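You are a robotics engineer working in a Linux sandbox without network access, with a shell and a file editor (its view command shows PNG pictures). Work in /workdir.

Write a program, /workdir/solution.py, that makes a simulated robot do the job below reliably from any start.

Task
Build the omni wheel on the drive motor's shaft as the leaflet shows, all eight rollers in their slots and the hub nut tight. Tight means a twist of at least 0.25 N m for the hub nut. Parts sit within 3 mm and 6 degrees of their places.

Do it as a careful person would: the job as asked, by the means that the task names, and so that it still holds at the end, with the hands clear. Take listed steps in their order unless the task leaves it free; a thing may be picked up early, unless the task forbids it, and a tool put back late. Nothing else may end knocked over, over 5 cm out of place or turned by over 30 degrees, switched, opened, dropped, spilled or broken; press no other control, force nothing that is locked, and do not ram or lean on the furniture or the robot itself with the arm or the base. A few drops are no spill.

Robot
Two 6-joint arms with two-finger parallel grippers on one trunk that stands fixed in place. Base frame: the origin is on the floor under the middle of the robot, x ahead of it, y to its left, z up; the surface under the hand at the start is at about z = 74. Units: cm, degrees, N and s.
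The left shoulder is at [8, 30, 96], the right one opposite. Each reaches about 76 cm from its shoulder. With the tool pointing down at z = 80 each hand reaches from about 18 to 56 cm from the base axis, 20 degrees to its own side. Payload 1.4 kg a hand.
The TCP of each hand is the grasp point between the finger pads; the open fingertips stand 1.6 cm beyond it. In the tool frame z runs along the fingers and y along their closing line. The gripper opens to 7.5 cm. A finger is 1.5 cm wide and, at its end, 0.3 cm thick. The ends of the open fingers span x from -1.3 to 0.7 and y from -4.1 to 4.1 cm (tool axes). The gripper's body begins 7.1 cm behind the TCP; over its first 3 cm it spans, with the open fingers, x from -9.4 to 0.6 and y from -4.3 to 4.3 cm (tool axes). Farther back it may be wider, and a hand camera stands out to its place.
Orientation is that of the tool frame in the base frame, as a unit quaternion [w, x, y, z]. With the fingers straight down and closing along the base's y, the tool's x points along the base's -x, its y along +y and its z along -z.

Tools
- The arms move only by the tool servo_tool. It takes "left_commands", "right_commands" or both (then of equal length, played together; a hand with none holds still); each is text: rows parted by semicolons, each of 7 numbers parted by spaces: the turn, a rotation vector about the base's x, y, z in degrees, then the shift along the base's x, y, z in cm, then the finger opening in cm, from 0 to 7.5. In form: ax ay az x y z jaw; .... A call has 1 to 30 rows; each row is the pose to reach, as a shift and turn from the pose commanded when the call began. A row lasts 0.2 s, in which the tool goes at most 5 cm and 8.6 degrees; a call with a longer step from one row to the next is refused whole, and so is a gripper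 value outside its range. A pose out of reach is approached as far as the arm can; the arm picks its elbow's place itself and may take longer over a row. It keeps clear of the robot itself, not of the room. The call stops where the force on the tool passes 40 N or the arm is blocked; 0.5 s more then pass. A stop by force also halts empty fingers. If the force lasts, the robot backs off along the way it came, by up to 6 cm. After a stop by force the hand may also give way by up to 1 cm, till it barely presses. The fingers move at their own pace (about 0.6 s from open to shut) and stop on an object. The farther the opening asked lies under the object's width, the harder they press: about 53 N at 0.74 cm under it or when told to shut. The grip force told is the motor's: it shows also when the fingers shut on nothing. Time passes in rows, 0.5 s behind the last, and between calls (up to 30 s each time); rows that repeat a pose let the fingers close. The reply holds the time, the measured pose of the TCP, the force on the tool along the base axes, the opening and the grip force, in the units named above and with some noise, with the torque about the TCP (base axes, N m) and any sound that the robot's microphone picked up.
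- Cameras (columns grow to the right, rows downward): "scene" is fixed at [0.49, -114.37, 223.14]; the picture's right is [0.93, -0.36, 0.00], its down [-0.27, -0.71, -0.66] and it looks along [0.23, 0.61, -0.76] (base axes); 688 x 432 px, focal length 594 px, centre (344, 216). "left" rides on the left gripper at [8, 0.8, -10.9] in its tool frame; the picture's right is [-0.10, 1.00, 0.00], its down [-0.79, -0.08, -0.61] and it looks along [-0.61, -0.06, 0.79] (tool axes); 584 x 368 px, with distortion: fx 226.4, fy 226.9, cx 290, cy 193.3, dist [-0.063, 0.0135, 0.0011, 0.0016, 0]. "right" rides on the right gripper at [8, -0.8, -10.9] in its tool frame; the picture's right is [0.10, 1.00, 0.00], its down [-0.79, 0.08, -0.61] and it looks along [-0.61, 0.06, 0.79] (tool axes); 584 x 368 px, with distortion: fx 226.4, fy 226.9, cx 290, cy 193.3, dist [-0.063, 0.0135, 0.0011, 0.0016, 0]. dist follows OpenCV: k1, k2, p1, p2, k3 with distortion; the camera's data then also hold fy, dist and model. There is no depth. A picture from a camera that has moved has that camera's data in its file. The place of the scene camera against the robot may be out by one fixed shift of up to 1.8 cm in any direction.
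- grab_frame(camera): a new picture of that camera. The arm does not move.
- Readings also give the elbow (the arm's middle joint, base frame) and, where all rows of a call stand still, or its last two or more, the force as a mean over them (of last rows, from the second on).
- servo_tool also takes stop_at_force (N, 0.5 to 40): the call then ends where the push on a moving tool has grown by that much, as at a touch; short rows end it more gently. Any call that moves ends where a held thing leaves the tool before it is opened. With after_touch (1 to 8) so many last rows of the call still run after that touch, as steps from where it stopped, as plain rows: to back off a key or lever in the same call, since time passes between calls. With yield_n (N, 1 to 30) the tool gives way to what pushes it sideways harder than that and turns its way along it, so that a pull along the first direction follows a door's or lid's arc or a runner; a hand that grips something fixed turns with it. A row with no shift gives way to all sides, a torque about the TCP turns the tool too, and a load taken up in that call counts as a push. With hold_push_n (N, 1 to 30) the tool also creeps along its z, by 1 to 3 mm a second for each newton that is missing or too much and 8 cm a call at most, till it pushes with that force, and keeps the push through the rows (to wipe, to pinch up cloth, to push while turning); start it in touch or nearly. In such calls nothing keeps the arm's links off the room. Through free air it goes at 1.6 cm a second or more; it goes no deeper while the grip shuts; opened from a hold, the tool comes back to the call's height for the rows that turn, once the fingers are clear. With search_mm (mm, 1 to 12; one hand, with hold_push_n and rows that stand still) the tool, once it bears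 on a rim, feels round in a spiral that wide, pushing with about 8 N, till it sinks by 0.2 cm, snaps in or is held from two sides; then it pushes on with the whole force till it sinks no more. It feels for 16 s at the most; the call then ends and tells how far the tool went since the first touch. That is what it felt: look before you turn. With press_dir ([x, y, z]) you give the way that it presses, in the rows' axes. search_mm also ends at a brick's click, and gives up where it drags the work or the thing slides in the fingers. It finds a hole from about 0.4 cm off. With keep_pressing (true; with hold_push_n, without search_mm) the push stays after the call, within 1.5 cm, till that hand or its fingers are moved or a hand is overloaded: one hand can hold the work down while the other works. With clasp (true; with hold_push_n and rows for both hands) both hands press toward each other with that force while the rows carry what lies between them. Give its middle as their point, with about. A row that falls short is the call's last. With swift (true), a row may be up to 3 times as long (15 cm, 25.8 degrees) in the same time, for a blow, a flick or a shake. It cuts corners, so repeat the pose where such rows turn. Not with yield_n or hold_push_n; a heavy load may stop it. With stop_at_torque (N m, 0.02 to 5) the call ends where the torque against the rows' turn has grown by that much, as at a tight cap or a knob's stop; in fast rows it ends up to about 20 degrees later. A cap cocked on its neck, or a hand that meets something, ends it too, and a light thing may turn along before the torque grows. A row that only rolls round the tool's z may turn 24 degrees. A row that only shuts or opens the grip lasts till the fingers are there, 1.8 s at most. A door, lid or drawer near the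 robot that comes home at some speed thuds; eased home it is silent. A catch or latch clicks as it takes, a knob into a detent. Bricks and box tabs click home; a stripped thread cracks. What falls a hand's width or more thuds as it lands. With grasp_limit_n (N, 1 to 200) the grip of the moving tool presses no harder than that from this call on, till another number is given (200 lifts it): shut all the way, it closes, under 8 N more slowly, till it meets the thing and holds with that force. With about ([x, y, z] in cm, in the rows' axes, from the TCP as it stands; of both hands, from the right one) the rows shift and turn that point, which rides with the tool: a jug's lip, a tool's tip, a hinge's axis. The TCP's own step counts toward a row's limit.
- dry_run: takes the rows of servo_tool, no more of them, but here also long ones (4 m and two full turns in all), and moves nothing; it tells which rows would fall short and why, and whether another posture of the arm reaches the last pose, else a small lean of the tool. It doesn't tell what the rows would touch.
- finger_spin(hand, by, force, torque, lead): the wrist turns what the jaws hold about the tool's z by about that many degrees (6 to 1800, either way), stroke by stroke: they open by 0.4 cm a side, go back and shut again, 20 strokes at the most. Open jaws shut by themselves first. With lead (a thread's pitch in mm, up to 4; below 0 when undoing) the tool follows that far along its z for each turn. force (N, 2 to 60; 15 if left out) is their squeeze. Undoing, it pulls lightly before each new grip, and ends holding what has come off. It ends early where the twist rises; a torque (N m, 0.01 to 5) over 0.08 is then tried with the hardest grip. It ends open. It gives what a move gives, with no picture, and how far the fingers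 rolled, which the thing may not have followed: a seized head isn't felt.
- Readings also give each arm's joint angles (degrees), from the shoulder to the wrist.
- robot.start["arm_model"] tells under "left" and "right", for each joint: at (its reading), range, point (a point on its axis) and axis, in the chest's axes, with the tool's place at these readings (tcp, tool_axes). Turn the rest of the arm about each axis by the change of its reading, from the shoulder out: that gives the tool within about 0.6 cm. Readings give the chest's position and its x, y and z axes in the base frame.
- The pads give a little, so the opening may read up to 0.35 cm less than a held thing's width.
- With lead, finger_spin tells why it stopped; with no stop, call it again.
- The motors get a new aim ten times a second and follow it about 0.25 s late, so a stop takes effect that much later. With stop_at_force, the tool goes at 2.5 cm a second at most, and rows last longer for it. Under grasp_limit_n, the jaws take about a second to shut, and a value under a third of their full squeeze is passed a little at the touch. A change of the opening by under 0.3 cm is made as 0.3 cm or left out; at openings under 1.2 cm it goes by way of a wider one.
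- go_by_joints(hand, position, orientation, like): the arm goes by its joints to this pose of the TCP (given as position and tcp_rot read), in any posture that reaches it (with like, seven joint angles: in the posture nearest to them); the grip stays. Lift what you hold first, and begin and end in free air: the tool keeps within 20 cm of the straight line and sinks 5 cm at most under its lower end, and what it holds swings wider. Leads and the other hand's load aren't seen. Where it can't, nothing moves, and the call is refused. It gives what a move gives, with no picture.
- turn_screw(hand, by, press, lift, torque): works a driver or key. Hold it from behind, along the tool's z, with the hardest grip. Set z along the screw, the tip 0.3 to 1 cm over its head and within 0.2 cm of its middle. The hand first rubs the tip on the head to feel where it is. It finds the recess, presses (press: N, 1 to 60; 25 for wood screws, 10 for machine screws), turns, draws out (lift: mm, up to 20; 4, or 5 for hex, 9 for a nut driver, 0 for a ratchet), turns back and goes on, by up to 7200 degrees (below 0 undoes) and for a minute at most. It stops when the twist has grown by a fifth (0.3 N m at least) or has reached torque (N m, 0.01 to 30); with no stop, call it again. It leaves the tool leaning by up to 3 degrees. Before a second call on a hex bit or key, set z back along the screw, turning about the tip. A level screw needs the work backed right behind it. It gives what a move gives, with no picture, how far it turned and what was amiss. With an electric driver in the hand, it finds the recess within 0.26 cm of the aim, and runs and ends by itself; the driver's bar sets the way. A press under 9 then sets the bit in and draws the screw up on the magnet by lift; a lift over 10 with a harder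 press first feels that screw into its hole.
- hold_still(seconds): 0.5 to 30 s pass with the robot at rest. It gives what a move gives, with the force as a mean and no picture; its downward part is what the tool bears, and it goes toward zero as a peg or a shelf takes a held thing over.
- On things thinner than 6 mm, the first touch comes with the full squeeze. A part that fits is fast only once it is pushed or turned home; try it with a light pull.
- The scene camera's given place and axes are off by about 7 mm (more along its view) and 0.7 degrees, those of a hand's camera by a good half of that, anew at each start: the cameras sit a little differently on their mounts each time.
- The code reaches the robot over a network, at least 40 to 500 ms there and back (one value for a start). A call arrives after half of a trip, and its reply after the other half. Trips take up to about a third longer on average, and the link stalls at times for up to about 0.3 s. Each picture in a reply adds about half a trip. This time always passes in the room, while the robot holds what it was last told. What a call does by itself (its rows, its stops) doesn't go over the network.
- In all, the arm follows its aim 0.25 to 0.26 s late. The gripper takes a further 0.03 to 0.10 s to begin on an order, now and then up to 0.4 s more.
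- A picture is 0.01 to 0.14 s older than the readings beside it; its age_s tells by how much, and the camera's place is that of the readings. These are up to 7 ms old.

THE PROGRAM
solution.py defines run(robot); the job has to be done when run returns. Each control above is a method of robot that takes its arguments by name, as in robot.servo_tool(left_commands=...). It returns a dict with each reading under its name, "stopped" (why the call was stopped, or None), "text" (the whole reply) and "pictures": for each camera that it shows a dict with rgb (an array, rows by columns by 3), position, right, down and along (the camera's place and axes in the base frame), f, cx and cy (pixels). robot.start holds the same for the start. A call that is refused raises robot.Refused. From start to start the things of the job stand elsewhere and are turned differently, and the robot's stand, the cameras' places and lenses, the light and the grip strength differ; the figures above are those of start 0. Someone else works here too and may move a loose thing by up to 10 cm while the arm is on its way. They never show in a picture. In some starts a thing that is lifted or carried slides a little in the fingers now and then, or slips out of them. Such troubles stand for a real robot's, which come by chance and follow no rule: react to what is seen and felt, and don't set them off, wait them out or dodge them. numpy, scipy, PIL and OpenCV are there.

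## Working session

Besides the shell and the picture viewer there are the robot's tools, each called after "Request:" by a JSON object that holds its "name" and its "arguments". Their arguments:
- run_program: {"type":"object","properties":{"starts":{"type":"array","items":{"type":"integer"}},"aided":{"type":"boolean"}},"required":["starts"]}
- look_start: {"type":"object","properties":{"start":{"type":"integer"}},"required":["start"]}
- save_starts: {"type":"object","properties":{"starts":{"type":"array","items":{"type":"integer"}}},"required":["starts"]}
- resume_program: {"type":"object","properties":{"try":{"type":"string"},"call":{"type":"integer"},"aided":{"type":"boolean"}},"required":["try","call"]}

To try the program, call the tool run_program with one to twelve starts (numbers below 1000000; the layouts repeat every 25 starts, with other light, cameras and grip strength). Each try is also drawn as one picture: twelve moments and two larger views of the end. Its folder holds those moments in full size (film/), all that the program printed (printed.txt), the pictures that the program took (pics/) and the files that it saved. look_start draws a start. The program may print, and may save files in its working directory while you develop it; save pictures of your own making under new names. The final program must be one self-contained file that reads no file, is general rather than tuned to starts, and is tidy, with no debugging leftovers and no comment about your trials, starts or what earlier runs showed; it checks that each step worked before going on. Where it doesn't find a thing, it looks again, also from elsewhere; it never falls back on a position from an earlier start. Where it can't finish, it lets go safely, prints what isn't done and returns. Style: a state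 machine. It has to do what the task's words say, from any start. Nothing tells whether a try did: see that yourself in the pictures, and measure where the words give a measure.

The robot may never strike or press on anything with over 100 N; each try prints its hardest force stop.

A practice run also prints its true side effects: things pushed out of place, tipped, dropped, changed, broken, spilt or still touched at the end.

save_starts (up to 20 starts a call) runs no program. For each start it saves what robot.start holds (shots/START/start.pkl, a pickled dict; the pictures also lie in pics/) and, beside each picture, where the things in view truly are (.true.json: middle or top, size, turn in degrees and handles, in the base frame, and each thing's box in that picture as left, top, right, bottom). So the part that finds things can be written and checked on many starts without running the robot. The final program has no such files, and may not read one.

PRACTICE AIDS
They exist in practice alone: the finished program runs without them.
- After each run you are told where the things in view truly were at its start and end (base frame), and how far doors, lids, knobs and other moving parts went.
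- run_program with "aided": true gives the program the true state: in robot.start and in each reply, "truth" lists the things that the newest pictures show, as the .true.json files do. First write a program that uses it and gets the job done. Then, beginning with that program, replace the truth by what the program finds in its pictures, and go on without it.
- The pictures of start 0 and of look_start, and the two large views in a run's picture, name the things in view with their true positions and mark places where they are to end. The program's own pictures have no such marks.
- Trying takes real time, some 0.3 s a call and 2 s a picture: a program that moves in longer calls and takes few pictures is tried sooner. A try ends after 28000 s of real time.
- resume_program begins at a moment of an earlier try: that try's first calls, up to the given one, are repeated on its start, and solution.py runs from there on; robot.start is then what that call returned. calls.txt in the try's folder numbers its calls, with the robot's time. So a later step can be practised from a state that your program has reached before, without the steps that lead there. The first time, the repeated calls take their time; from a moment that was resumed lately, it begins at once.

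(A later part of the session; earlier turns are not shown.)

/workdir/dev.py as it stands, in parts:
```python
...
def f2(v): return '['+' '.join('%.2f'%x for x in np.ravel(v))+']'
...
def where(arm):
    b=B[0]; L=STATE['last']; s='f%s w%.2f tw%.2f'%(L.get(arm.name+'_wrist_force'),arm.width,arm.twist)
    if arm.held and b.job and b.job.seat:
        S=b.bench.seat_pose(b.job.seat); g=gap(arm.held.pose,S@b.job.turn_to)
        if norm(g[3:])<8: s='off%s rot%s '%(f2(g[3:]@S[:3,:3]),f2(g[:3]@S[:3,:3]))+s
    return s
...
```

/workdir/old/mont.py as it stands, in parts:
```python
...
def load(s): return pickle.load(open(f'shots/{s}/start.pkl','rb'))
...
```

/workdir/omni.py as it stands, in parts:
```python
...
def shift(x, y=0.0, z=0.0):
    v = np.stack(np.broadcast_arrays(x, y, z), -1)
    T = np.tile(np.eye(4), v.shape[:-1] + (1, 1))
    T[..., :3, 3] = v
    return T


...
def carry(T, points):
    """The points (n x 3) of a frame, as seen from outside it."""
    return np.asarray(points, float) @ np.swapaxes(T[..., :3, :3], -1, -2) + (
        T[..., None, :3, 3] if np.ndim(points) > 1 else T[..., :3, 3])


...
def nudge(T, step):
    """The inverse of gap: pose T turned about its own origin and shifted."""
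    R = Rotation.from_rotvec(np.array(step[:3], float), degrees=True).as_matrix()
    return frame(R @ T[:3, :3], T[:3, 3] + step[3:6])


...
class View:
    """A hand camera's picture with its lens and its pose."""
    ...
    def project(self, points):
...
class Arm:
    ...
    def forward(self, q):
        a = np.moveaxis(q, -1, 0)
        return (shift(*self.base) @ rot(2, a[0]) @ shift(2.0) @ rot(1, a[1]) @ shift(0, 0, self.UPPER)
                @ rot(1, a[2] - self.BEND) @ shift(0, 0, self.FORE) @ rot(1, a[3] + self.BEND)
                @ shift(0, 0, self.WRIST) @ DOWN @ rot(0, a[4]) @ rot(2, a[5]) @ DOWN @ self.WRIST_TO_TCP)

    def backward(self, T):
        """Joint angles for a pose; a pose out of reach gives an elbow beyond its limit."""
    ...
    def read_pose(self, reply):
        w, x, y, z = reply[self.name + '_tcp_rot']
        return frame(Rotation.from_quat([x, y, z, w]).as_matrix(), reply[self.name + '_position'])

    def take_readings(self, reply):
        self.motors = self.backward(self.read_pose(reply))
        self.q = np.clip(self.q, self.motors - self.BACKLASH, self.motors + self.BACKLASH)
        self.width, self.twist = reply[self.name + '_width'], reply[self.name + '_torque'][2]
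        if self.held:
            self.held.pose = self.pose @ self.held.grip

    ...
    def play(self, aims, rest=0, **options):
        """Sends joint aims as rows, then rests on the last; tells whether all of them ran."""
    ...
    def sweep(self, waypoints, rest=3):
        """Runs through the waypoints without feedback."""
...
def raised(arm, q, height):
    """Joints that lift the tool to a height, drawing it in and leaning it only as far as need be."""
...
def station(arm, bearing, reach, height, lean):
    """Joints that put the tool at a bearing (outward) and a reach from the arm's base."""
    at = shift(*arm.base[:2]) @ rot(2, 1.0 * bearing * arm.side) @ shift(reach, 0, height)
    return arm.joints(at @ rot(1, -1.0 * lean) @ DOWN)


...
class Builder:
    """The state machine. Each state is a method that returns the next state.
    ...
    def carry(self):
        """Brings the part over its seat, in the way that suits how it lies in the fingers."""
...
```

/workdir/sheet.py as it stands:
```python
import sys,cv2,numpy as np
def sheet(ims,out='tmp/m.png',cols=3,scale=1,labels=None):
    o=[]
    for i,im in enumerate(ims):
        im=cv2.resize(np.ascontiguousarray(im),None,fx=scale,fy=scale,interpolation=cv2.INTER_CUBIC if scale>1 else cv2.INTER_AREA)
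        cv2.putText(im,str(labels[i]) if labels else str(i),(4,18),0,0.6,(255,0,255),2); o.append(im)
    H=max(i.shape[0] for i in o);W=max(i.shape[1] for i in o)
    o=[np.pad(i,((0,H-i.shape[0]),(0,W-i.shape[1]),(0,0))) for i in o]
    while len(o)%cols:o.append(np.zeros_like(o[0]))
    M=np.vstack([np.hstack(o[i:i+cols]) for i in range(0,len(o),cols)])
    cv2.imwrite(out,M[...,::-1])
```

```bash
cd /workdir/tmp && python - <<'EOF'
import pickle
C=pickle.load(open('/workdir/runs/045_start121/calls.pkl','rb'))
for n in (144,231,286,291):
    print(n,{k:(v if len(str(v))<300 else str(v)[:100]+'...'+str(v)[-150:]) for k,v in C[n][1].items()}); print(C[n][2]['text']); print(list(C[n][2].keys())); print()
EOF
grep -h "!! stopped" ../runs/*/dev.txt | sed 's/.*stopped [0-9]* //; s/row [0-9]*/row N/; s/[0-9.]\+/#/g' | sort | uniq -c
```

```text
144 {'left_commands': '3.281 2.797 -0.817 -1.428 1.520 -2.090 0.000;2.900 2.461 -0.891 -1.309 1.344 -2.251 0.000;2.520 2.12...98 -3.172 0.000;0.235 0.105 -1.410 -0.501 0.126 -3.319 0.000;0.235 0.105 -1.410 -0.501 0.126 -3.319 0.000;0.235 0.105 -1.410 -0.501 0.126 -3.319 0.000', 'stop_at_force': 10}
time: 278.0
left_position: [29.96, 0.36, 77.73]
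left_tcp_rot: [0.129, 0.694, 0.694, -0.141]
left_wrist_force: [-1.1, 0.1, 1.9]
left_torque: [-0.15, -0.09, -0.02]
left_width: 2.54
left_gripper_force: 57.2
left_joint angles: [48.6, 31.3, 0.0, 113.9, 18.7, 74.8, -39.3]
left_elbow: [16.39, 18.18, 118.59]
right_position: [23.06, -46.12, 100.41]
right_tcp_rot: [-0.032, 0.387, 0.921, 0.014]
right_wrist_force: [0.9, 0.1, -0.1]
right_torque: [0.01, 0.01, 0.02]
right_width: 6.01
right_gripper_force: 0.1
right_joint angles: [-43.9, 5.1, 0.0, 94.6, 84.3, 89.8, 1.8]
right_elbow: [9.1, -33.0, 122.29]
left joints allow a turn about the tool's z of: [80.0, -160.0]
chest position: [0.0, -0.01, 96.0]
chest axes: [[1.0, 0.0, 0.0], [0.0, 1.0, 0.0], [0.0, 0.0, 1.0]]
stopped in row 3 (left hand): the force on the tool changed by as much as was asked; the commanded pose now lies on the row's line, as far along as the tool got
['stopped', 'text', 'time', 'left_position', 'left_tcp_rot', 'left_wrist_force', 'left_torque', 'left_width', 'left_gripper_force', 'left_joint angles', 'left_elbow', 'right_position', 'right_tcp_rot', 'right_wrist_force', 'right_torque', 'right_width', 'right_gripper_force', 'right_joint angles', 'right_elbow', "left joints allow a turn about the tool's z of", 'chest position', 'chest axes', 'stopped in row 3 (left hand)', 'pictures']

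231 {'left_commands': '0.000 0.000 0.000 0.000 0.000 0.000 0.000;0.000 0.000 0.000 0.000 0.000 0.000 0.000;0.000 0.000 0.000 0.000 0.000 0.000 0.000', 'grasp_limit_n': 200}
time: 435.4
left_position: [46.75, 34.59, 78.93]
left_tcp_rot: [0.204, -0.424, 0.879, 0.08]
left_wrist_force: [-1.2, -1.2, 2.7]
left_mean force: [-6.66, -3.95, 25.65]
left_torque: [0.0, 0.1, -0.01]
left_width: 0.0
left_gripper_force: 43.9
left_joint angles: [-3.7, 32.4, 0.0, 109.2, 19.5, 107.1, 44.8]
left_elbow: [22.1, 31.1, 118.29]
right_position: [23.34, -46.38, 100.06]
right_tcp_rot: [-0.024, 0.38, 0.924, 0.017]
right_wrist_force: [0.0, 0.7, 0.3]
right_mean force: [1.74, -0.82, 0.33]
right_torque: [-0.05, 0.01, 0.02]
right_width: 3.12
right_gripper_force: 0.0
right_joint angles: [-43.9, 5.3, 0.0, 95.0, 82.9, 89.3, 0.8]
right_elbow: [9.2, -33.11, 122.31]
left joints allow a turn about the tool's z of: [170.0, -70.0]
chest position: [0.01, 0.0, 96.0]
chest axes: [[1.0, 0.0, -0.0001], [0.0, 1.0, -0.0001], [0.0001, 0.0001, 1.0]]
stops so far: 1, the hardest at 40 N
stopped in row 1 (left hand): the force on the tool passed its limit at 40 N (the readings are from after the stop); the commanded pose is now the measured one
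['stopped', 'text', 'time', 'left_position', 'left_tcp_rot', 'left_wrist_force', 'left_mean force', 'left_torque', 'left_width', 'left_gripper_force', 'left_joint angles', 'left_elbow', 'right_position', 'right_tcp_rot', 'right_wrist_force', 'right_mean force', 'right_torque', 'right_width', 'right_gripper_force', 'right_joint angles', 'right_elbow', "left joints allow a turn about the tool's z of", 'chest position', 'chest axes', 'stops so far', 'stopped in row 1 (left hand)', 'pictures']

286 {'right_commands': '1.310 -2.430 0.000 0.916 0.494 1.958 0.000;1.311 -2.431 0.000 0.660 0.356 2.490 0.000;1.311 -2.431 0... 4.277 0.000;1.311 -2.432 -0.000 -1.199 -0.646 4.277 0.000;1.311 -2.432 -0.000 -1.199 -0.646 4.277 0.000;1.311 -2.432 -0.000 -1.199 -0.646 4.277 0.000'}
time: 535.4
left_position: [22.61, 47.44, 99.33]
left_tcp_rot: [0.05, -0.387, 0.92, -0.016]
left_wrist_force: [1.0, 0.3, 0.8]
left_torque: [0.02, -0.04, -0.02]
left_width: 0.82
left_gripper_force: 0.0
left_joint angles: [-48.7, -1.3, 0.0, 102.3, 74.6, 85.8, -2.9]
left_elbow: [6.89, 31.1, 122.4]
right_position: [57.82, -0.94, 83.63]
right_tcp_rot: [-0.221, 0.734, -0.636, -0.092]
right_wrist_force: [0.4, -0.2, -1.2]
right_torque: [-0.02, 0.04, -0.01]
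right_width: 2.42
right_gripper_force: 56.9
right_joint angles: [27.8, 75.6, 0.0, 17.8, 65.9, 71.1, -67.0]
right_elbow: [30.39, -17.13, 102.59]
right hand out of reach, approached as far as the arm can: row 1 (row 1: the arm can't take that pose from this posture; short by 1.2 cm and 1.0 degrees)
right joints allow a turn about the tool's z of: [0.0, 0.0]
chest position: [0.0, -0.01, 96.0]
chest axes: [[1.0, 0.0, 0.0], [0.0, 1.0, 0.0], [0.0, 0.0, 1.0]]
stops so far: 1, the hardest at 40 N
['stopped', 'text', 'time', 'left_position', 'left_tcp_rot', 'left_wrist_force', 'left_torque', 'left_width', 'left_gripper_force', 'left_joint angles', 'left_elbow', 'right_position', 'right_tcp_rot', 'right_wrist_force', 'right_torque', 'right_width', 'right_gripper_force', 'right_joint angles', 'right_elbow', 'right hand out of reach, approached as far as the arm can', "right joints allow a turn about the tool's z of", 'chest position', 'chest axes', 'stops so far', 'pictures']

291 {'right_commands': '-0.041 0.049 -0.260 -0.205 0.021 -0.092 0.000;-0.081 0.096 -0.521 -0.411 0.040 -0.184 0.000;-0.121 0...433 0.000;-0.864 0.948 -7.343 -6.224 -0.264 -2.520 0.000;-0.883 0.966 -7.607 -6.462 -0.307 -2.606 0.000;-0.901 0.984 -7.870 -6.701 -0.352 -2.692 0.000', 'stop_at_force': 10}
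time: 549.8
left_position: [22.63, 47.45, 99.35]
left_tcp_rot: [0.051, -0.387, 0.92, -0.015]
left_wrist_force: [-0.1, 1.3, -0.1]
left_torque: [-0.04, 0.01, 0.04]
left_width: 0.82
left_gripper_force: 0.0
left_joint angles: [-48.7, -1.3, 0.0, 102.3, 74.5, 85.9, -2.9]
left_elbow: [6.91, 31.0, 122.39]
right_position: [56.77, -1.6, 82.34]
right_tcp_rot: [0.318, -0.638, 0.701, -0.032]
right_wrist_force: [1.3, 0.4, -0.7]
right_torque: [-0.04, 0.0, -0.03]
right_width: 2.42
right_gripper_force: 57.4
right_joint angles: [31.8, 50.4, 0.0, 75.7, 16.8, 87.2, -51.9]
right_elbow: [25.0, -18.21, 112.81]
right joints allow a turn about the tool's z of: [170.0, -60.0]
chest position: [0.0, -0.01, 96.0]
chest axes: [[1.0, 0.0, -0.0001], [0.0, 1.0, 0.0], [0.0001, 0.0, 1.0]]
stops so far: 1, the hardest at 40 N
stopped in row 25 (right hand): the force on the tool changed by as much as was asked; the commanded pose now lies on the row's line, as far along as the tool got
['stopped', 'text', 'time', 'left_position', 'left_tcp_rot', 'left_wrist_force', 'left_torque', 'left_width', 'left_gripper_force', 'left_joint angles', 'left_elbow', 'right_position', 'right_tcp_rot', 'right_wrist_force', 'right_torque', 'right_width', 'right_gripper_force', 'right_joint angles', 'right_elbow', "right joints allow a turn about the tool's z of", 'chest position', 'chest axes', 'stops so far', 'stopped in row 25 (right hand)', 'pictures']

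      1 stopped in row N (left hand): the arm was blocked; the commanded pose is now the measured one
      7 stopped in row N (left hand): the force on the tool changed by as much as was asked; the commanded pose now lies on the row's line, as far along as the tool got
      1 stopped in row N (left hand): the force on the tool passed its limit at # N (the readings are from after the stop); the commanded pose is now the measured one
      4 stopped in row N (left hand): the held thing left the tool; the commanded pose is now the measured one
     31 stopped in row N (left hand): the torque grew by the amount asked; the commanded pose is now the measured one
      1 stopped in row N (right hand): the arm was blocked (forearm on something outside); the commanded pose is now the measured one
      6 stopped in row N (right hand): the force on the tool changed by as much as was asked; the commanded pose now lies on the row's line, as far along as the tool got
      3 stopped in row N (right hand): the force on the tool passed its limit at # N (the readings are from after the stop); the commanded pose is now the measured one
      2 stopped in row N (right hand): the held thing left the tool; the commanded pose is now the measured one
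      9 stopped in row N (right hand): the torque grew by the amount asked; the commanded pose is now the measured one
```

```bash
cd /workdir/tmp && cat > t23.py <<'EOF'
from replay import *
run=sys.argv[1]; lo,hi=int(sys.argv[2]),int(sys.argv[3]); both=len(sys.argv)>4
C=pickle.load(open('/workdir/runs/%s/calls.pkl'%run,'rb'))
class R: start=C[0][2]
A=Builder(R).arms; T={a.name:a.forward(a.aim) for a in A}
for n in range(1,hi+1):
    name,kw,o=C[n]
    if name!='servo_tool': continue
    a=[a for a in A if a.name+'_commands' in kw][0]
    rows=np.array([r.split() for r in kw[a.name+'_commands'].split(';')],float)
    q0=a.motors; T[a.name]=nudge(T[a.name],rows[-1])
    for x in A: x.take_readings(o)
    if o['stopped']:
        for x in (A if both else [a]): T[x.name]=x.forward(x.motors)
    d=a.motors-q0
    if n>=lo and (o['stopped'] or (abs(d)>1).sum()>=4 and len(rows)>3 and (rows[-1]==rows[-3]).all()): print(n,a.name,'aim-q',f2(a.backward(T[a.name])-a.motors),'moved',np.round(d).astype(int),(o['stopped'] or '')[:70])
EOF
python t23.py 045_start121 120 262 | grep -v "^... left aim.*\] $"; echo; python t23.py 045_start121 120 262 both | grep -v "^... left aim.*\] $"
```

```text
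144 left aim-q [-0.00 0.00 0.00 -0.00 -0.00 0.00] moved [ 0  0  0 -1  0 -1] stopped in row 3 (left hand): the force on the tool changed by as much
150 right aim-q [-0.21 0.35 1.77 -1.43 0.46 0.42] moved [ 90  23  12 -53  18  44] 
161 right aim-q [-0.14 -0.82 2.18 -1.48 -0.81 -0.39] moved [-11  24 -75  45 -31 -72] 
163 right aim-q [0.34 -0.83 0.60 -0.64 -1.00 -0.74] moved [ 1 -1  6 -2  0 -1] 
175 right aim-q [-0.45 -2.24 1.15 -1.07 0.48 0.14] moved [ -1 -10  26 -21   1   1] 
199 right aim-q [0.24 0.18 1.08 -1.31 0.60 0.04] moved [-50  12 -10   7  37 115] 
201 right aim-q [-0.46 -1.59 3.40 -2.42 0.77 0.23] moved [ 0 -1  4 -6  1  1] 
208 right aim-q [-0.59 0.56 0.02 -1.06 -0.71 -0.59] moved [ 42  -8  -3  -1 -14 -67] 
210 right aim-q [-0.30 -1.94 0.61 -0.88 0.55 -0.21] moved [ -3  -9  23 -22   4   0] 
218 right aim-q [0.23 1.93 -0.28 2.37 -0.61 0.53] moved [ 1  3 -4  4 -1  1] 
231 left aim-q [0.00 -0.00 0.00 0.00 0.00 -0.00] moved [ 0 -1  0  0 -1  0] stopped in row 1 (left hand): the force on the tool passed its limit a
236 right aim-q [0.01 -1.03 3.28 -2.10 0.33 -0.82] moved [ 31  35  -6 -32  25  84] 
249 right aim-q [0.46 -3.02 6.41 -4.15 -1.07 -2.27] moved [ 42  18 -52   7 -10 -19] 
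251 right aim-q [0.46 -2.60 2.24 -3.11 0.31 -1.80] moved [ -3  -5  19 -15   6  -2] 
262 right aim-q [0.98 -0.31 3.44 0.55 -1.90 -1.56] moved [ 0  2 -4  2 -3  3] 

144 left aim-q [-0.00 0.00 0.00 -0.00 -0.00 0.00] moved [ 0  0  0 -1  0 -1] stopped in row 3 (left hand): the force on the tool changed by as much
150 right aim-q [-0.18 0.72 1.36 -1.36 0.58 0.68] moved [ 90  23  12 -53  18  44] 
161 right aim-q [-0.07 -0.26 1.30 -1.24 -0.77 -0.15] moved [-11  24 -75  45 -31 -72] 
163 right aim-q [0.41 -0.33 -0.19 -0.45 -0.97 -0.50] moved [ 1 -1  6 -2  0 -1] 
175 right aim-q [-0.37 -1.89 0.70 -1.06 0.51 0.37] moved [ -1 -10  26 -21   1   1] 
199 right aim-q [0.39 0.49 0.60 -1.10 0.65 0.21] moved [-50  12 -10   7  37 115] 
201 right aim-q [-0.31 -1.32 3.02 -2.27 0.81 0.39] moved [ 0 -1  4 -6  1  1] 
208 right aim-q [-0.51 1.13 -0.92 -0.73 -0.61 -0.38] moved [ 42  -8  -3  -1 -14 -67] 
210 right aim-q [-0.20 -1.58 0.13 -0.80 0.63 -0.02] moved [ -3  -9  23 -22   4   0] 
218 right aim-q [0.32 2.33 -0.88 2.54 -0.52 0.72] moved [ 1  3 -4  4 -1  1] 
231 left aim-q [0.00 -0.00 0.00 0.00 0.00 -0.00] moved [ 0 -1  0  0 -1  0] stopped in row 1 (left hand): the force on the tool passed its limit a
236 right aim-q [-0.31 1.18 0.17 -0.34 0.60 0.83] moved [ 31  35  -6 -32  25  84] 
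249 right aim-q [-0.32 0.16 0.82 -1.03 -0.28 -0.41] moved [ 42  18 -52   7 -10 -19] 
251 right aim-q [-0.30 -0.31 -1.51 -0.83 1.15 0.13] moved [ -3  -5  19 -15   6  -2] 
262 right aim-q [0.21 2.05 -0.55 2.95 -1.18 0.36] moved [ 0  2 -4  2 -3  3] 
```

```bash
cd /workdir/tmp && cat > t24.py <<'EOF'
from replay import *
import glob,re
for r in sorted(glob.glob('/workdir/runs/0[34]*')):
    if not os.path.exists(r+'/calls.pkl'): continue
    txt=open(r+'/dev.txt').read()
    if not txt.startswith('SURVEY'): continue
    ns=[int(x) for x in re.findall(r'!! stopped (\d+) (?!.*torque grew)',txt)]
    if not ns: continue
    C=pickle.load(open(r+'/calls.pkl','rb'))
    class R: start=C[0][2]
    A=Builder(R).arms
    for n in ns:
        o=C[n][2]; other=[a for a in A if a.name+'_commands' not in C[n][1]][0]
        k=max(i for i in range(n) if C[i][0]=='servo_tool'); m=min([i for i in range(n+1,len(C)) if C[i][0]=='servo_tool'] or [n])
        q=[other.backward(other.read_pose(C[i][2])) for i in (k,n,m)]
        print(r[-12:],n,o['stopped'][30:75],f2(q[1]-q[0]),f2(q[2]-q[1]),C[k][2][other.name+'_wrist_force'],C[m][2][other.name+'_wrist_force'])
EOF
python t24.py
```

```text
s/032_start2 482 the held thing left the tool; the commanded p [0.00 0.00 0.00 0.00 0.00 0.00] [-0.03 -0.00 0.00 -0.00 0.00 0.03] [-0.7, 0.3, 0.3] [0.2, 0.3, 0.3]
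s/032_start3 195 : the force on the tool passed its limit at 4 [-0.07 0.02 -0.02 0.00 0.00 -0.09] [0.00 0.00 0.00 0.00 0.00 0.00] [1.0, 0.3, 0.1] [-1.2, 0.4, 0.9]
/035_start20 336  the held thing left the tool; the commanded  [-0.03 0.00 -0.02 0.02 0.00 0.03] [-0.03 0.05 -0.02 -0.02 -0.00 -0.11] [-0.2, 0.0, -0.6] [0.6, 0.2, -0.7]
s/037_start0 2664  the held thing left the tool; the commanded  [0.00 0.00 0.00 0.00 0.00 0.00] [0.00 0.00 0.00 0.00 0.00 0.00] [-0.2, -0.6, -0.5] [-0.7, -0.4, -0.5]
043_start102 612  the force on the tool passed its limit at 40 [0.04 -0.05 0.07 -0.03 0.00 0.11] [0.00 0.00 0.00 0.00 0.00 0.00] [0.1, -0.5, -0.5] [0.0, -0.4, -0.3]
043_start108 365 the held thing left the tool; the commanded p [0.09 -0.01 0.01 -0.04 -0.11 -0.09] [0.00 -0.00 0.02 -0.02 0.00 0.00] [0.4, 0.3, -0.6] [0.8, -1.3, -0.5]
043_start111 268 : the force on the tool changed by as much as [-0.07 0.01 0.03 -0.04 0.01 0.07] [0.00 0.00 0.00 0.00 0.00 0.00] [0.7, 0.9, 0.3] [-0.5, 0.2, 0.0]
043_start111 319  the force on the tool changed by as much as  [0.05 0.06 -0.07 0.00 -0.00 0.06] [0.00 0.00 0.00 0.00 0.00 0.00] [1.0, -0.3, 0.6] [-0.3, -0.6, 0.7]
045_start110 147 the force on the tool changed by as much as w [0.01 0.01 0.01 -0.02 -0.00 -0.01] [0.00 0.00 0.00 0.00 0.00 0.00] [0.7, 0.7, -0.2] [0.2, -0.2, -0.1]
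045_start114 131 the force on the tool changed by as much as w [0.03 0.03 -0.01 -0.02 -0.00 -0.03] [0.00 0.00 0.00 0.00 0.00 0.00] [-0.1, -0.6, -0.3] [0.0, -0.2, 0.6]
045_start114 242  the force on the tool changed by as much as  [-0.01 0.05 -0.05 0.00 0.00 0.01] [0.00 0.00 0.00 0.00 0.00 0.00] [-0.1, 0.7, -0.1] [-0.2, -0.6, 0.2]
045_start114 365  the force on the tool changed by as much as  [0.04 -0.02 0.04 -0.02 -0.00 -0.04] [-0.01 -0.02 0.02 -0.00 0.00 0.01] [0.0, 0.0, -0.4] [-1.0, 0.7, -0.4]
045_start114 498  the force on the tool changed by as much as  [-0.03 -0.01 0.02 -0.06 0.11 0.03] [0.00 0.00 0.00 0.00 0.00 0.00] [-0.5, -0.3, 0.0] [-1.1, 0.2, 0.1]
045_start114 524 the held thing left the tool; the commanded p [0.00 0.03 -0.06 0.02 0.00 -0.00] [0.05 -0.00 0.08 -0.14 0.15 0.10] [-1.0, 0.8, -1.0] [-0.1, -0.2, -0.9]
045_start114 564  the force on the tool changed by as much as  [-0.01 -0.05 0.06 -0.12 -0.04 -0.14] [0.00 0.00 0.00 0.00 0.00 0.00] [-0.4, -0.1, -0.1] [-1.0, -0.2, 0.0]
045_start114 673 the force on the tool changed by as much as w [-0.04 0.07 -0.04 0.02 0.10 0.15] [0.03 -0.00 0.00 0.00 0.00 -0.03] [-0.2, 0.7, -0.2] [0.4, 0.1, 0.8]
045_start121 144 the force on the tool changed by as much as w [-0.06 0.07 -0.04 0.01 0.10 0.06] [0.00 0.00 0.00 0.00 0.00 0.00] [0.0, 0.7, -0.3] [-0.3, -0.4, -0.8]
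045_start121 231 the force on the tool passed its limit at 40  [-0.04 0.01 -0.02 -0.05 0.14 0.15] [0.00 0.00 0.00 0.00 0.00 0.00] [1.1, 0.0, 1.5] [-0.4, 0.2, -0.9]
045_start121 291 : the force on the tool changed by as much as [-0.07 -0.02 0.01 -0.05 0.11 0.06] [0.04 0.00 -0.00 0.00 0.00 0.06] [1.0, 0.3, -0.5] [0.5, -1.1, 0.0]
045_start127 129 the force on the tool changed by as much as w [-0.00 0.03 -0.01 -0.02 -0.00 0.00] [0.00 0.00 0.00 0.00 0.00 0.00] [0.7, 0.5, 0.4] [-0.2, 0.5, -0.3]
```

```bash
cd /workdir/tmp && cat > t25.py <<'EOF'
import pickle,glob,re,collections
cnt=collections.Counter(); ex={}
for p in sorted(glob.glob('/workdir/runs/0[234]*/calls.pkl')):
    try: C=pickle.load(open(p,'rb'))
    except Exception: continue
    for n,(name,kw,o) in enumerate(C):
        for l in o.get('text','').split('\n'):
            k=re.sub(r'-?[\d.]+','#',l).replace('left','X').replace('right','X')
            cnt[k]+=1; ex.setdefault(k,(p[14:-10],n))
for k,v in cnt.most_common():
    if v<3000: print(v,k[:260],ex[k])
EOF
python t25.py
```

```text
496 stops so far: #, the hardest at # N ('031_start0', 48)
75 stops so far: # ('038_start5', 14)
41 stopped in row # (X hand): the torque grew by the amount asked; the commanded pose is now the measured one ('022_start6', 79)
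13 stopped in row # (X hand): the force on the tool changed by as much as was asked; the commanded pose now lies on the row's line, as far along as the tool got ('038_start5', 19)
10 heard: thud ('037_start0', 244)
9 hardest press of base, trunk or arm so far: # N ('040_start0', 17)
6 stopped in row # (X hand): the held thing X the tool; the commanded pose is now the measured one ('032_start2', 482)
6 the X forearm leant on something, up to # N ('040_start0', 16)
5 X hand out of reach, approached as far as the arm can: row # (row #: the arm can't take that pose from this posture; short by # cm and # degrees) ('045_start121', 146)
4 stopped in row # (X hand): the force on the tool passed its limit at # N (the readings are from after the stop); the commanded pose is now the measured one ('031_start0', 48)
1 stopped in row # (X hand): the arm was blocked; the commanded pose is now the measured one ('038_start5', 14)
1 stopped in row # (X hand): the arm was blocked (forearm on something outside); the commanded pose is now the measured one ('040_start0', 17)
1 X hand out of reach, approached as far as the arm can: row # (row #: joint # at its end (# is at the shoulder); short by # cm and # degrees) ('044_start101', 2)
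```

```bash
cd /workdir && cat > solution.py <<'EOF'
import sys
sys.path.insert(0,'/workdir')
from omni import *
def f2(v): return '['+' '.join('%.2f'%x for x in np.ravel(v))+']'
class Tap:
    def __init__(s,r): s.r=r; s.start=r.start; s.last=None
    def servo_tool(s,**k): s.last=s.r.servo_tool(**k); return s.last
def run(robot):
    t=Tap(robot); b=Builder(t); L,R=b.arms
    P={a:station(a,30,30,100,0) for a in b.arms}
    def wiggle(a,tag,other=None):
        out=[]
        a.play([P[a]],2)
        for s in (1,-1): a.play([P[a]+s*5*np.array([1,-1,1,1,1,1])],5); out.append(a.aim-a.motors)
        print(tag,a.name,'mean',f2(np.mean(out,0)),'half',f2((out[0]-out[1])/2))
    for a in b.arms: a.sweep([raised(a,a.q,98.0),P[a]])
    wiggle(L,'base'); wiggle(R,'base')
    print('lead R',f2(R.aim-R.motors))
    # out of reach
    L.jaw=0
    far=station(L,30,50,100,30); L.play([far],3)
    rows=';'.join('0 0 0 %.2f %.2f 0 0'%(k*2*.87,k*2*.5) for k in [1,2,3,4,5,6,7,8,9,10,11,12,12,12,12])
    o=t.servo_tool(left_commands=rows); print([l for l in o['text'].split('\n') if 'reach' in l],o['stopped']); L.take_readings(o); print(f2(L.motors)); 
    L.aim=L.motors
    o=t.servo_tool(left_commands='0 0 0 -2 -1.2 0 0;0 0 0 -4 -2.4 0 0;0 0 0 -6 -3.6 0 0;0 0 0 -6 -3.6 0 0'); L.take_readings(o); L.aim=L.backward(shift(-6,-3.6,0)@L.forward(L.aim)); print([l for l in o['text'].split('\n') if 'reach' in l])
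    wiggle(L,'after reach'); wiggle(R,'after reach')
    T=L.forward(P[L]); x,y,z,w=Rotation.from_matrix(T[:3,:3]).as_quat()
    o=robot.go_by_joints(hand='left',position=list(T[:3,3]),orientation=[w,x,y,z]); L.take_readings(o); L.aim=P[L]; print('joints',f2(L.aim-L.motors),[l for l in o['text'].split('\n')[17:]])
    wiggle(L,'after joints'); wiggle(R,'after joints')
    print('lead R',f2(R.aim-R.motors))
    ok=L.play([station(L,45,25,100,0)],2)
    ok=L.play([station(L,45,25,z,0) for z in np.arange(98,62,-1.0)],2); print(ok,t.last['stopped'])
    L.play([station(L,45,25,100,0)],2)
    wiggle(L,'after 40 N'); wiggle(R,'after 40 N')
EOF
```

```text
(no output)
```

Request:
{"name": "run_program", "arguments": {"starts": [0]}}

```text
start 0: the program ran to its end; ended at 70 s after 34 calls; force stops 0; side effects: none; picture: runs/046_start0/film.png
truly, at the start (base frame, cm): slotted wheel half middle [33.3, 2.2, 75.4], turned 32.0 degrees; wheel cover middle [40.1, -18.3, 74.9], turned 173.0 degrees; roller middle [53.7, 25.2, 76.1], turned -68.0 degrees; roller middle [58.0, 27.0, 76.1], turned -68.0 degrees; roller middle [62.2, 28.7, 76.1], turned -68.0 degrees; roller middle [66.5, 30.5, 76.1], turned -68.0 degrees; roller middle [41.7, -32.3, 76.1], turned -110.0 degrees; roller middle [46.0, -33.9, 76.1], turned -110.0 degrees; roller middle [50.4, -35.5, 76.1], turned -110.0 degrees; roller middle [54.7, -37.1, 76.1], turned -110.0 degrees; hub nut middle [56.4, -16.0, 74.9], turned 150.0 degrees; roller cradle middle [48.2, -34.8, 75.1], turned -110.0 degrees; roller cradle middle [60.1, 27.9, 75.1], turned -68.0 degrees
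truly, at the end (base frame, cm): slotted wheel half middle [33.3, 2.2, 75.4], turned 32.0 degrees; wheel cover middle [40.1, -18.3, 74.9], turned 173.0 degrees; roller middle [53.7, 25.2, 76.1], turned -68.0 degrees; roller middle [58.0, 27.0, 76.1], turned -68.0 degrees; roller middle [62.2, 28.7, 76.1], turned -68.0 degrees; roller middle [66.5, 30.5, 76.1], turned -68.0 degrees; roller middle [41.7, -32.3, 76.1], turned -110.0 degrees; roller middle [46.0, -33.9, 76.1], turned -110.0 degrees; roller middle [50.4, -35.5, 76.1], turned -110.0 degrees; roller middle [54.7, -37.1, 76.1], turned -110.0 degrees; hub nut middle [56.4, -16.0, 74.9], turned 150.0 degrees; roller cradle middle [48.2, -34.8, 75.1], turned -110.0 degrees; roller cradle middle [60.1, 27.9, 75.1], turned -68.0 degrees
base left mean [0.07 -0.14 -0.09 -0.08 -0.15 -0.27] half [0.31 -0.99 0.66 0.32 0.64 0.44]
base right mean [-0.07 0.18 -0.37 0.17 0.05 0.07] half [0.14 -1.04 0.96 0.44 0.72 0.69]
lead R [-0.21 1.22 -1.33 -0.26 -0.67 -0.62]
["left hand out of reach, approached as far as the arm can: row 3 (row 3: the arm can't take that pose from this posture; short by 1.6 cm and 0.0 degrees)"] None
[28.34 56.26 13.76 77.34 -1.89 -0.66]
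[]
after reach left mean [1.18 -20.32 18.93 -3.28 1.63 3.24] half [0.71 0.35 -3.83 3.38 1.24 -0.26]
after reach right mean [-0.43 1.18 -1.22 -0.32 -0.57 -0.46] half [0.11 -0.97 0.87 0.56 0.46 0.52]
joints [0.05 0.54 0.89 -0.82 0.77 1.24] ['chest position: [0.01, 0.01, 95.99]', 'chest axes: [[1.0, 0.0001, -0.0001], [-0.0001, 1.0, 0.0], [0.0001, 0.0, 1.0]]', 'stops so far: 1']
after joints left mean [0.00 0.06 -0.16 -0.00 -0.04 0.00] half [0.26 -0.91 0.62 0.66 0.55 0.58]
after joints right mean [-0.39 0.99 -1.23 -0.20 -0.44 -0.27] half [0.11 -0.81 0.73 0.60 0.67 0.78]
lead R [-0.50 1.80 -1.96 -0.81 -1.11 -1.06]
True None
after 40 N left mean [-0.39 1.79 -5.04 5.28 0.01 0.26] half [0.34 -1.06 1.08 0.21 0.30 0.60]
after 40 N right mean [-0.73 1.70 -1.99 -0.54 -1.05 -0.84] half [-0.13 -1.00 0.84 0.65 0.57 0.82]
```

```bash
cd /workdir && cut -c1-330 runs/046_start0/calls.txt | sed -n 8,40p
```

```text
8 16.8 s servo_tool
9 19.0 s servo_tool
10 20.4 s servo_tool
11 21.6 s servo_tool
12 23.8 s servo_tool
13 24.9 s servo_tool
14 27.5 s servo_tool
15 29.0 s servo_tool
16 31.2 s servo_tool
17 33.7 s servo_tool
18 35.0 s go_by_joints
19 36.3 s servo_tool
20 38.4 s servo_tool
21 41.0 s servo_tool
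22 42.5 s servo_tool
23 44.6 s servo_tool
24 47.1 s servo_tool
25 49.1 s servo_tool
26 54.9 s servo_tool
27 55.8 s servo_tool
28 57.4 s servo_tool
29 59.5 s servo_tool
30 61.6 s servo_tool
31 64.2 s servo_tool
32 65.8 s servo_tool
33 67.9 s servo_tool
34 70.4 s servo_tool
```

```bash
cd /workdir && cat > solution.py <<'EOF'
import sys
sys.path.insert(0,'/workdir')
from omni import *
def f2(v): return '['+' '.join('%.2f'%x for x in np.ravel(v))+']'
class Tap:
    def __init__(s,r): s.r=r; s.start=r.start; s.last=None; s.n=0
    def note(s,o):
        s.n+=1; s.last=o; x=[l[:150] for l in o['text'].split('\n') if 'reach' in l or 'stopped' in l]
        if x or s.loud: print('  #',s.n,o['left_position'],o['left_joint angles'],o['left_wrist_force'],x)
        return o
    loud=False
    def servo_tool(s,**k): return s.note(s.r.servo_tool(**k))
    def go_by_joints(s,**k): return s.note(s.r.go_by_joints(**k))
def run(robot):
    t=Tap(robot); b=Builder(t); L,R=b.arms
    P={a:station(a,30,30,100,0) for a in b.arms}
    def wiggle(a,tag,other=None):
        out=[]
        a.play([P[a]],2)
        for s in (1,-1): a.play([P[a]+s*5*np.array([1,-1,1,1,1,1])],5); out.append(a.aim-a.motors)
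        print(tag,a.name,'mean',f2(np.mean(out,0)))
    def resync(a):
        T=a.forward(a.motors); x,y,z,w=Rotation.from_matrix(T[:3,:3]).as_quat(); t0=t.last['time']; q0=a.motors
        try: o=t.go_by_joints(hand=a.name,position=list(T[:3,3]),orientation=[w,x,y,z],like=t.last[a.name+'_joint angles'])
        except robot.Refused as e: print('refused',e); return
        a.aim=a.motors; a.take_readings(o); print('resync',a.name,'%.1f s'%(o['time']-t0),f2(a.motors-q0))
    for a in b.arms: a.sweep([raised(a,a.q,98.0),P[a]])
    wiggle(L,'base'); wiggle(R,'base')
    t.loud=True
    far=station(L,30,50,100,30); L.play([far],3); print(f2(L.forward(far)[:3,3]))
    rows=';'.join('0 0 0 %.2f %.2f 0 0'%(k*2*.87,k*2*.5) for k in [1,2,3,4,5,6,7,8,9,10,11,12,12,12,12])
    o=t.servo_tool(left_commands=rows)
    for k in range(4): o=t.servo_tool(left_commands=';'.join(['0 0 0 -1.74 -1 0 0']*4))
    L.take_readings(o); resync(L); t.loud=False; resync(R)
    wiggle(L,'after reach'); wiggle(R,'after reach')
    t.loud=True
    L.play([station(L,45,25,100,0)],2)
    for z in (80,74,70,66,62,58):
        if not L.play([station(L,45,25,z,0)],3): break
    resync(L)
    L.play([station(L,45,25,100,0)],2); t.loud=False; resync(R)
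    wiggle(L,'after 40 N'); wiggle(R,'after 40 N')
EOF
```

```text
(no output)
```

Request:
{"name": "run_program", "arguments": {"starts": [0]}}

```text
start 0: the program ran to its end; ended at 61 s after 33 calls; force stops 0; side effects: none; picture: runs/047_start0/film.png
truly, at the start (base frame, cm): slotted wheel half middle [33.3, 2.2, 75.4], turned 32.0 degrees; wheel cover middle [40.1, -18.3, 74.9], turned 173.0 degrees; roller middle [53.7, 25.2, 76.1], turned -68.0 degrees; roller middle [58.0, 27.0, 76.1], turned -68.0 degrees; roller middle [62.2, 28.7, 76.1], turned -68.0 degrees; roller middle [66.5, 30.5, 76.1], turned -68.0 degrees; roller middle [41.7, -32.3, 76.1], turned -110.0 degrees; roller middle [46.0, -33.9, 76.1], turned -110.0 degrees; roller middle [50.4, -35.5, 76.1], turned -110.0 degrees; roller middle [54.7, -37.1, 76.1], turned -110.0 degrees; hub nut middle [56.4, -16.0, 74.9], turned 150.0 degrees; roller cradle middle [48.2, -34.8, 75.1], turned -110.0 degrees; roller cradle middle [60.1, 27.9, 75.1], turned -68.0 degrees
truly, at the end (base frame, cm): slotted wheel half middle [33.3, 2.2, 75.4], turned 32.0 degrees; wheel cover middle [40.1, -18.3, 74.9], turned 173.0 degrees; roller middle [53.7, 25.2, 76.1], turned -68.0 degrees; roller middle [58.0, 27.0, 76.1], turned -68.0 degrees; roller middle [62.2, 28.7, 76.1], turned -68.0 degrees; roller middle [66.5, 30.5, 76.1], turned -68.0 degrees; roller middle [41.7, -32.3, 76.1], turned -110.0 degrees; roller middle [46.0, -33.9, 76.1], turned -110.0 degrees; roller middle [50.4, -35.5, 76.1], turned -110.0 degrees; roller middle [54.7, -37.1, 76.1], turned -110.0 degrees; hub nut middle [56.4, -16.0, 74.9], turned 150.0 degrees; roller cradle middle [48.2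, -34.8, 75.1], turned -110.0 degrees; roller cradle middle [60.1, 27.9, 75.1], turned -68.0 degrees
base left mean [0.01 -0.12 -0.14 -0.04 0.03 -0.19]
base right mean [-0.10 0.09 -0.31 0.16 0.12 0.04]
  # 9 [47.08, 51.72, 100.09] [-28.7, 33.1, 0.0, 57.4, 66.1, 87.8, 0.8] [-6.5, -8.7, 0.0] []
[49.30 55.00 100.00]
  # 10 [54.0, 55.33, 102.57] [-28.4, 52.8, 0.0, 19.7, 73.8, 88.0, -1.0] [-3.9, -10.0, 4.2] ["left hand out of reach, approached as far as the arm can: row 3 (row 3: the arm can't take that pose from this posture; short by 1.6 cm and 0.0 degree"]
  # 11 [51.18, 54.34, 97.98] [-28.7, 45.2, 0.0, 42.6, 66.7, 88.6, -0.5] [3.9, 0.4, 1.0] []
  # 12 [49.56, 54.52, 98.67] [-29.6, 37.5, 0.0, 54.7, 60.3, 89.2, -0.5] [2.8, 0.0, 1.3] []
  # 13 [48.12, 53.85, 98.96] [-29.7, 31.3, 0.0, 64.3, 55.7, 89.5, -0.4] [2.3, 0.7, 0.5] []
  # 14 [46.38, 52.89, 99.21] [-29.7, 25.9, 0.0, 71.9, 53.2, 89.4, -0.4] [2.5, 1.1, 0.9] []
  # 15 [46.41, 52.82, 99.11] [-29.6, 25.9, 0.0, 72.0, 53.1, 89.4, -0.5] [0.1, 0.1, -0.6] []
resync left 0.9 s [-0.03 0.15 -0.05 0.08 -0.21 -0.07]
resync right 1.0 s [0.07 -0.06 -0.04 -0.15 -0.06 -0.06]
after reach left mean [-0.04 0.02 -0.19 0.07 -0.04 -0.01]
after reach right mean [0.01 -0.04 -0.02 -0.07 0.15 0.04]
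  # 23 [24.04, 47.88, 99.78] [-44.9, 6.0, 0.0, 94.3, 80.0, 89.5, -0.5] [0.8, 1.5, 1.1] []
  # 24 [24.21, 47.82, 90.5] [-44.4, 11.2, 0.0, 110.1, 61.8, 89.9, -0.6] [0.2, -0.6, -0.1] ['stopped in row 5 (left hand): the arm was blocked; the commanded pose is now the measured one']
  # 25 [24.15, 47.71, 90.53] [-44.3, 11.2, 0.0, 110.2, 62.0, 89.9, -0.6] [0.5, -0.4, 0.5] []
resync left 0.9 s [-0.06 -0.03 0.03 0.26 -0.02 0.06]
  # 26 [23.82, 47.64, 99.53] [-44.7, 5.6, 0.0, 95.4, 79.7, 89.9, -0.4] [0.6, 0.5, 0.0] []
resync right 0.9 s [0.06 0.07 -0.14 0.07 -0.00 0.05]
after 40 N left mean [-0.14 -0.11 -0.07 -0.04 -0.02 0.13]
after 40 N right mean [-0.02 -0.03 0.11 -0.11 0.06 0.18]
```

View /workdir/runs/047_start0/film.png

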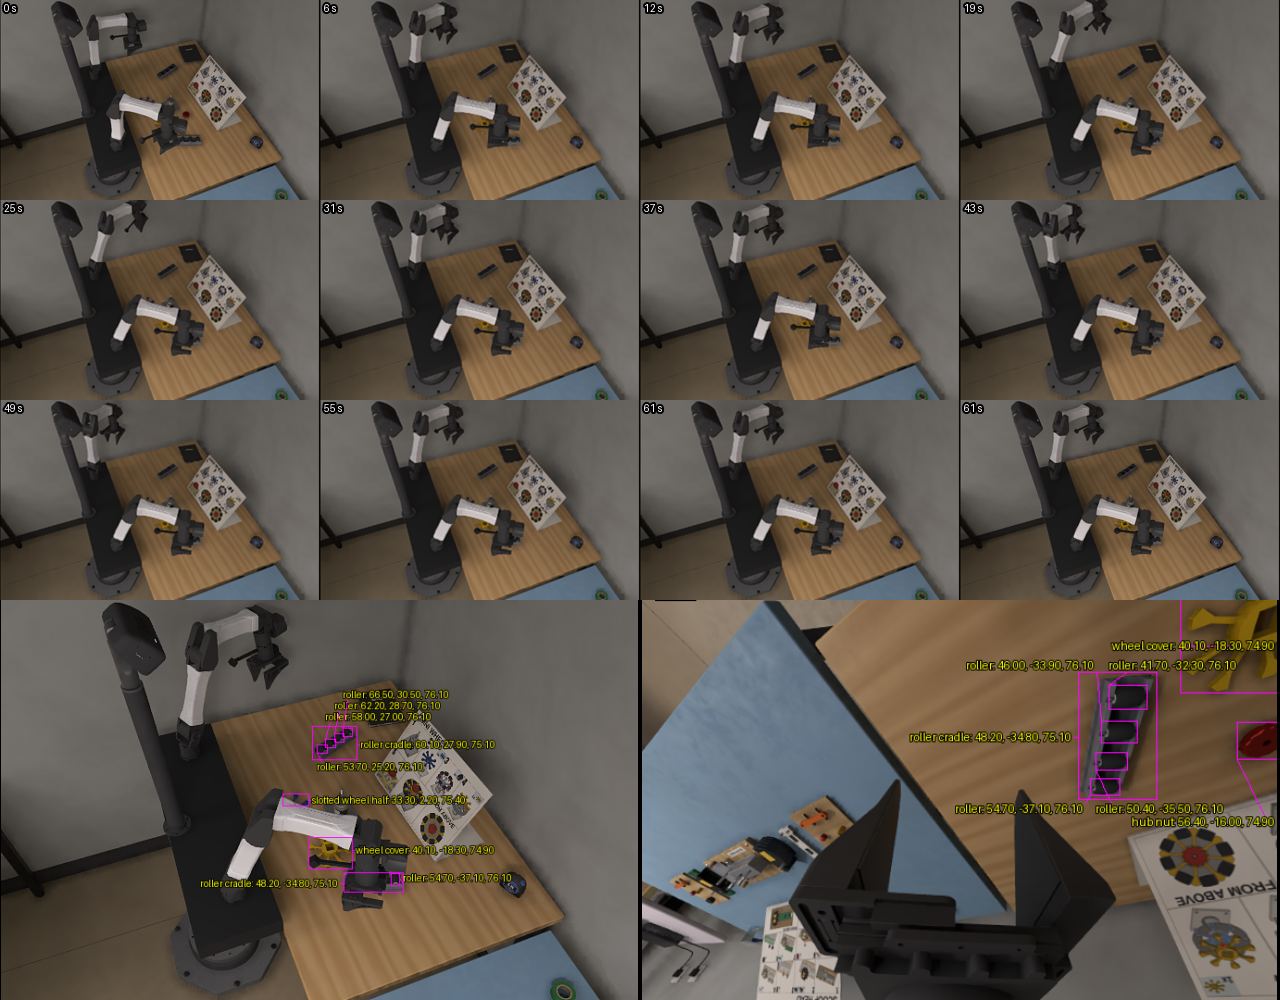

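```bash
cd /workdir/tmp && cat > t26.py <<'EOF'
from replay import *
import glob
C=pickle.load(open('/workdir/runs/045_start127/calls.pkl','rb'))
class R: start=C[0][2]
L,Rt=Builder(R).arms
def reach(T,w=7.5):
    p=carry(T,HAND[:,:3]+HAND[:,3:4]*[0,w/2,0]); n=np.where(HAND[:,3]==0,HAND[:,4],0)
    return (p[:,1]+n).max(),(p[:,1]-n).min(),(p[:,0]+n).max()
for j in ([-28.7, 33.1, 57.4, 66.1, 87.8, 0.8],[-28.4, 52.8,19.7, 73.8, 88.0, -1.0],[-28.7, 45.2, 42.6, 66.7, 88.6, -0.5],[-29.6, 37.5, 54.7, 60.3, 89.2, -0.5],[-29.7, 31.3, 64.3, 55.7, 89.5, -0.4]):
    q=np.array([-j[0],j[1],j[2],j[3],90-j[4],-j[5]]); T=L.forward(q); print(f2(T[:3,3]),f2(reach(T)),f2(carry(T,[8,.8,-10.9])))
for s in [PARK]+SURVEY+MORE_STATIONS: print(s,f2(reach(L.forward(station(L,s[0]+12,*s[1:])))))
for r in sorted(glob.glob('/workdir/runs/04[35]_*'))+sorted(glob.glob('/workdir/runs/035_*')):
    C=pickle.load(open(r+'/calls.pkl','rb')); best=[(-99,0),(99,0),(-99,0)]
    for n,(name,kw,o) in enumerate(C):
        if name!='servo_tool': continue
        a=L if 'left_commands' in kw else Rt
        y1,y0,x1=reach(a.read_pose(o),o[a.name+'_width'])
        best=[max(best[0],(y1,n,o[a.name+'_wrist_force'])),min(best[1],(y0,n)),max(best[2],(x1,n))]
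    print(r[-12:],'ymax %.1f @%d %s'%best[0],'ymin %.1f @%d'%best[1],'xmax %.1f @%d'%best[2])
EOF
python t26.py
```

```text
[46.42 52.93 100.11] [61.42 43.69 55.26] [35.95 47.76 106.97]
[53.49 56.25 102.62] [64.00 46.33 60.88] [42.16 50.44 107.26]
[50.87 54.99 97.96] [63.52 45.59 59.37] [40.19 49.67 104.36]
[49.36 54.85 98.65] [63.31 45.27 57.57] [38.52 49.36 104.63]
[47.95 54.06 98.95] [62.44 44.46 55.98] [36.98 48.55 104.67]
(45, 25, 100, 0) [62.78 40.79 30.55]
(15, 26, 100, 0) [52.24 35.01 40.91]
(-35, 26, 100, 0) [26.60 9.80 41.56]
(-25, 38, 98, 5) [28.57 12.73 53.50]
(8, 38, 98, 5) [52.49 35.94 52.60]
(35, 36, 98, 10) [66.99 45.68 41.13]
(-5, 48, 96, 25) [43.43 28.46 60.62]
(-32, 50, 96, 30) [20.95 4.83 60.24]
(-55, 34, 98, 10) [16.93 -3.77 41.53]
043_start100 ymax 59.4 @41 [1.3, 0.4, -0.8] ymin -59.5 @30 xmax 72.2 @164
043_start101 ymax 60.2 @71 [0.8, 0.6, 0.5] ymin -59.6 @2 xmax 66.7 @164
043_start102 ymax 66.7 @460 [1.2, 1.2, 0.6] ymin -59.7 @2 xmax 69.1 @250
043_start103 ymax 59.3 @1 [0.1, 0.2, 1.6] ymin -59.8 @30 xmax 68.0 @41
043_start104 ymax 64.8 @195 [0.2, -0.1, 0.5] ymin -59.7 @2 xmax 68.3 @102
043_start105 ymax 60.8 @143 [-1.8, -1.0, 0.7] ymin -59.5 @2 xmax 67.3 @334
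043_start106 ymax 59.4 @468 [0.7, 1.7, 1.2] ymin -59.8 @30 xmax 63.7 @230
043_start107 ymax 59.4 @1 [1.5, 0.2, 0.7] ymin -59.3 @2 xmax 68.9 @115
043_start108 ymax 59.4 @1 [-0.3, -0.4, 0.1] ymin -59.5 @2 xmax 68.2 @400
043_start109 ymax 59.4 @1 [0.5, 0.4, 1.3] ymin -59.6 @30 xmax 70.9 @441
043_start111 ymax 59.4 @1 [1.6, 1.5, 0.6] ymin -59.6 @2 xmax 69.1 @354
043_start113 ymax 59.3 @11 [1.5, 2.1, 0.6] ymin -59.2 @2 xmax 70.1 @72
045_start110 ymax 59.4 @11 [0.6, 1.6, 0.4] ymin -59.6 @2 xmax 67.6 @496
045_start112 ymax 59.6 @1 [-0.3, 0.6, 1.4] ymin -59.3 @2 xmax 66.9 @316
045_start114 ymax 59.4 @1 [1.3, 0.1, 1.1] ymin -59.6 @370 xmax 68.3 @1024
045_start115 ymax 59.3 @394 [1.4, 1.5, 0.5] ymin -60.3 @30 xmax 69.6 @180
045_start116 ymax 59.7 @231 [-0.2, -1.2, -0.8] ymin -59.6 @2 xmax 73.0 @370
045_start117 ymax 59.5 @1 [0.8, 1.3, 0.6] ymin -59.2 @2 xmax 71.3 @354
045_start118 ymax 59.2 @1 [0.3, 1.2, 1.0] ymin -59.3 @2 xmax 70.4 @340
045_start119 ymax 59.4 @1 [0.0, -0.6, 1.4] ymin -59.3 @2 xmax 70.6 @77
045_start120 ymax 62.6 @222 [0.8, 0.3, 0.7] ymin -59.6 @30 xmax 62.0 @339
045_start121 ymax 59.5 @1 [1.4, 1.6, 0.7] ymin -59.3 @2 xmax 70.4 @314
045_start122 ymax 59.3 @1 [-0.3, 0.8, 0.8] ymin -59.3 @2 xmax 70.2 @98
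045_start127 ymax 59.4 @508 [0.0, 0.0, -0.9] ymin -59.4 @2 xmax 68.7 @174
/035_start12 ymax 59.4 @1 [1.0, 1.3, 0.6] ymin -59.3 @2 xmax 67.0 @336
/035_start14 ymax 59.5 @1 [1.2, 1.5, 0.1] ymin -59.3 @2 xmax 68.7 @111
/035_start15 ymax 59.4 @11 [0.6, 0.9, 0.8] ymin -59.6 @30 xmax 69.5 @286
/035_start19 ymax 59.6 @1 [1.0, 0.6, 0.9] ymin -59.3 @2 xmax 70.6 @97
/035_start20 ymax 62.9 @150 [1.4, -0.4, 1.0] ymin -59.4 @2 xmax 62.2 @303
/035_start21 ymax 59.5 @1 [0.6, 1.5, 2.0] ymin -59.4 @2 xmax 67.6 @236
/035_start22 ymax 59.2 @1 [1.7, 1.9, 0.2] ymin -59.3 @30 xmax 70.3 @89
/035_start24 ymax 59.4 @1 [0.4, 0.5, 0.5] ymin -59.5 @2 xmax 67.2 @43
```

```bash
cd /workdir/tmp && cat > t27.py <<'EOF'
import sys; sys.path.insert(0,'/workdir')
from dbg import *
ims=[];labels=[]
for s in range(25):
    st=pickle.load(open('/workdir/shots/%d/start.pkl'%s,'rb')); v=View(st['pictures']['scene'])
    xs,ys=np.meshgrid(np.arange(110,-10,-.5),np.arange(100,-80,-.5),indexing='ij')
    u=v.project(np.stack([xs,ys,np.full_like(xs,74)],-1)).astype(np.float32)
    im=cv2.remap(cv2.convertScaleAbs(v.rgb,alpha=1.3),u,None,cv2.INTER_LINEAR)
    for y in (64,-54): cv2.line(im,(int((100-y)*2),0),(int((100-y)*2),240),(255,0,0),1)
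    cv2.line(im,(0,int((110-73)*2)),(360,int((110-73)*2)),(255,0,0),1)
    ims.append(im); labels.append(str(s))
sheet(ims,out='/workdir/tmp/m.png',cols=5,scale=1,labels=labels)
EOF
python t27.py
```

```text
(no output)
```

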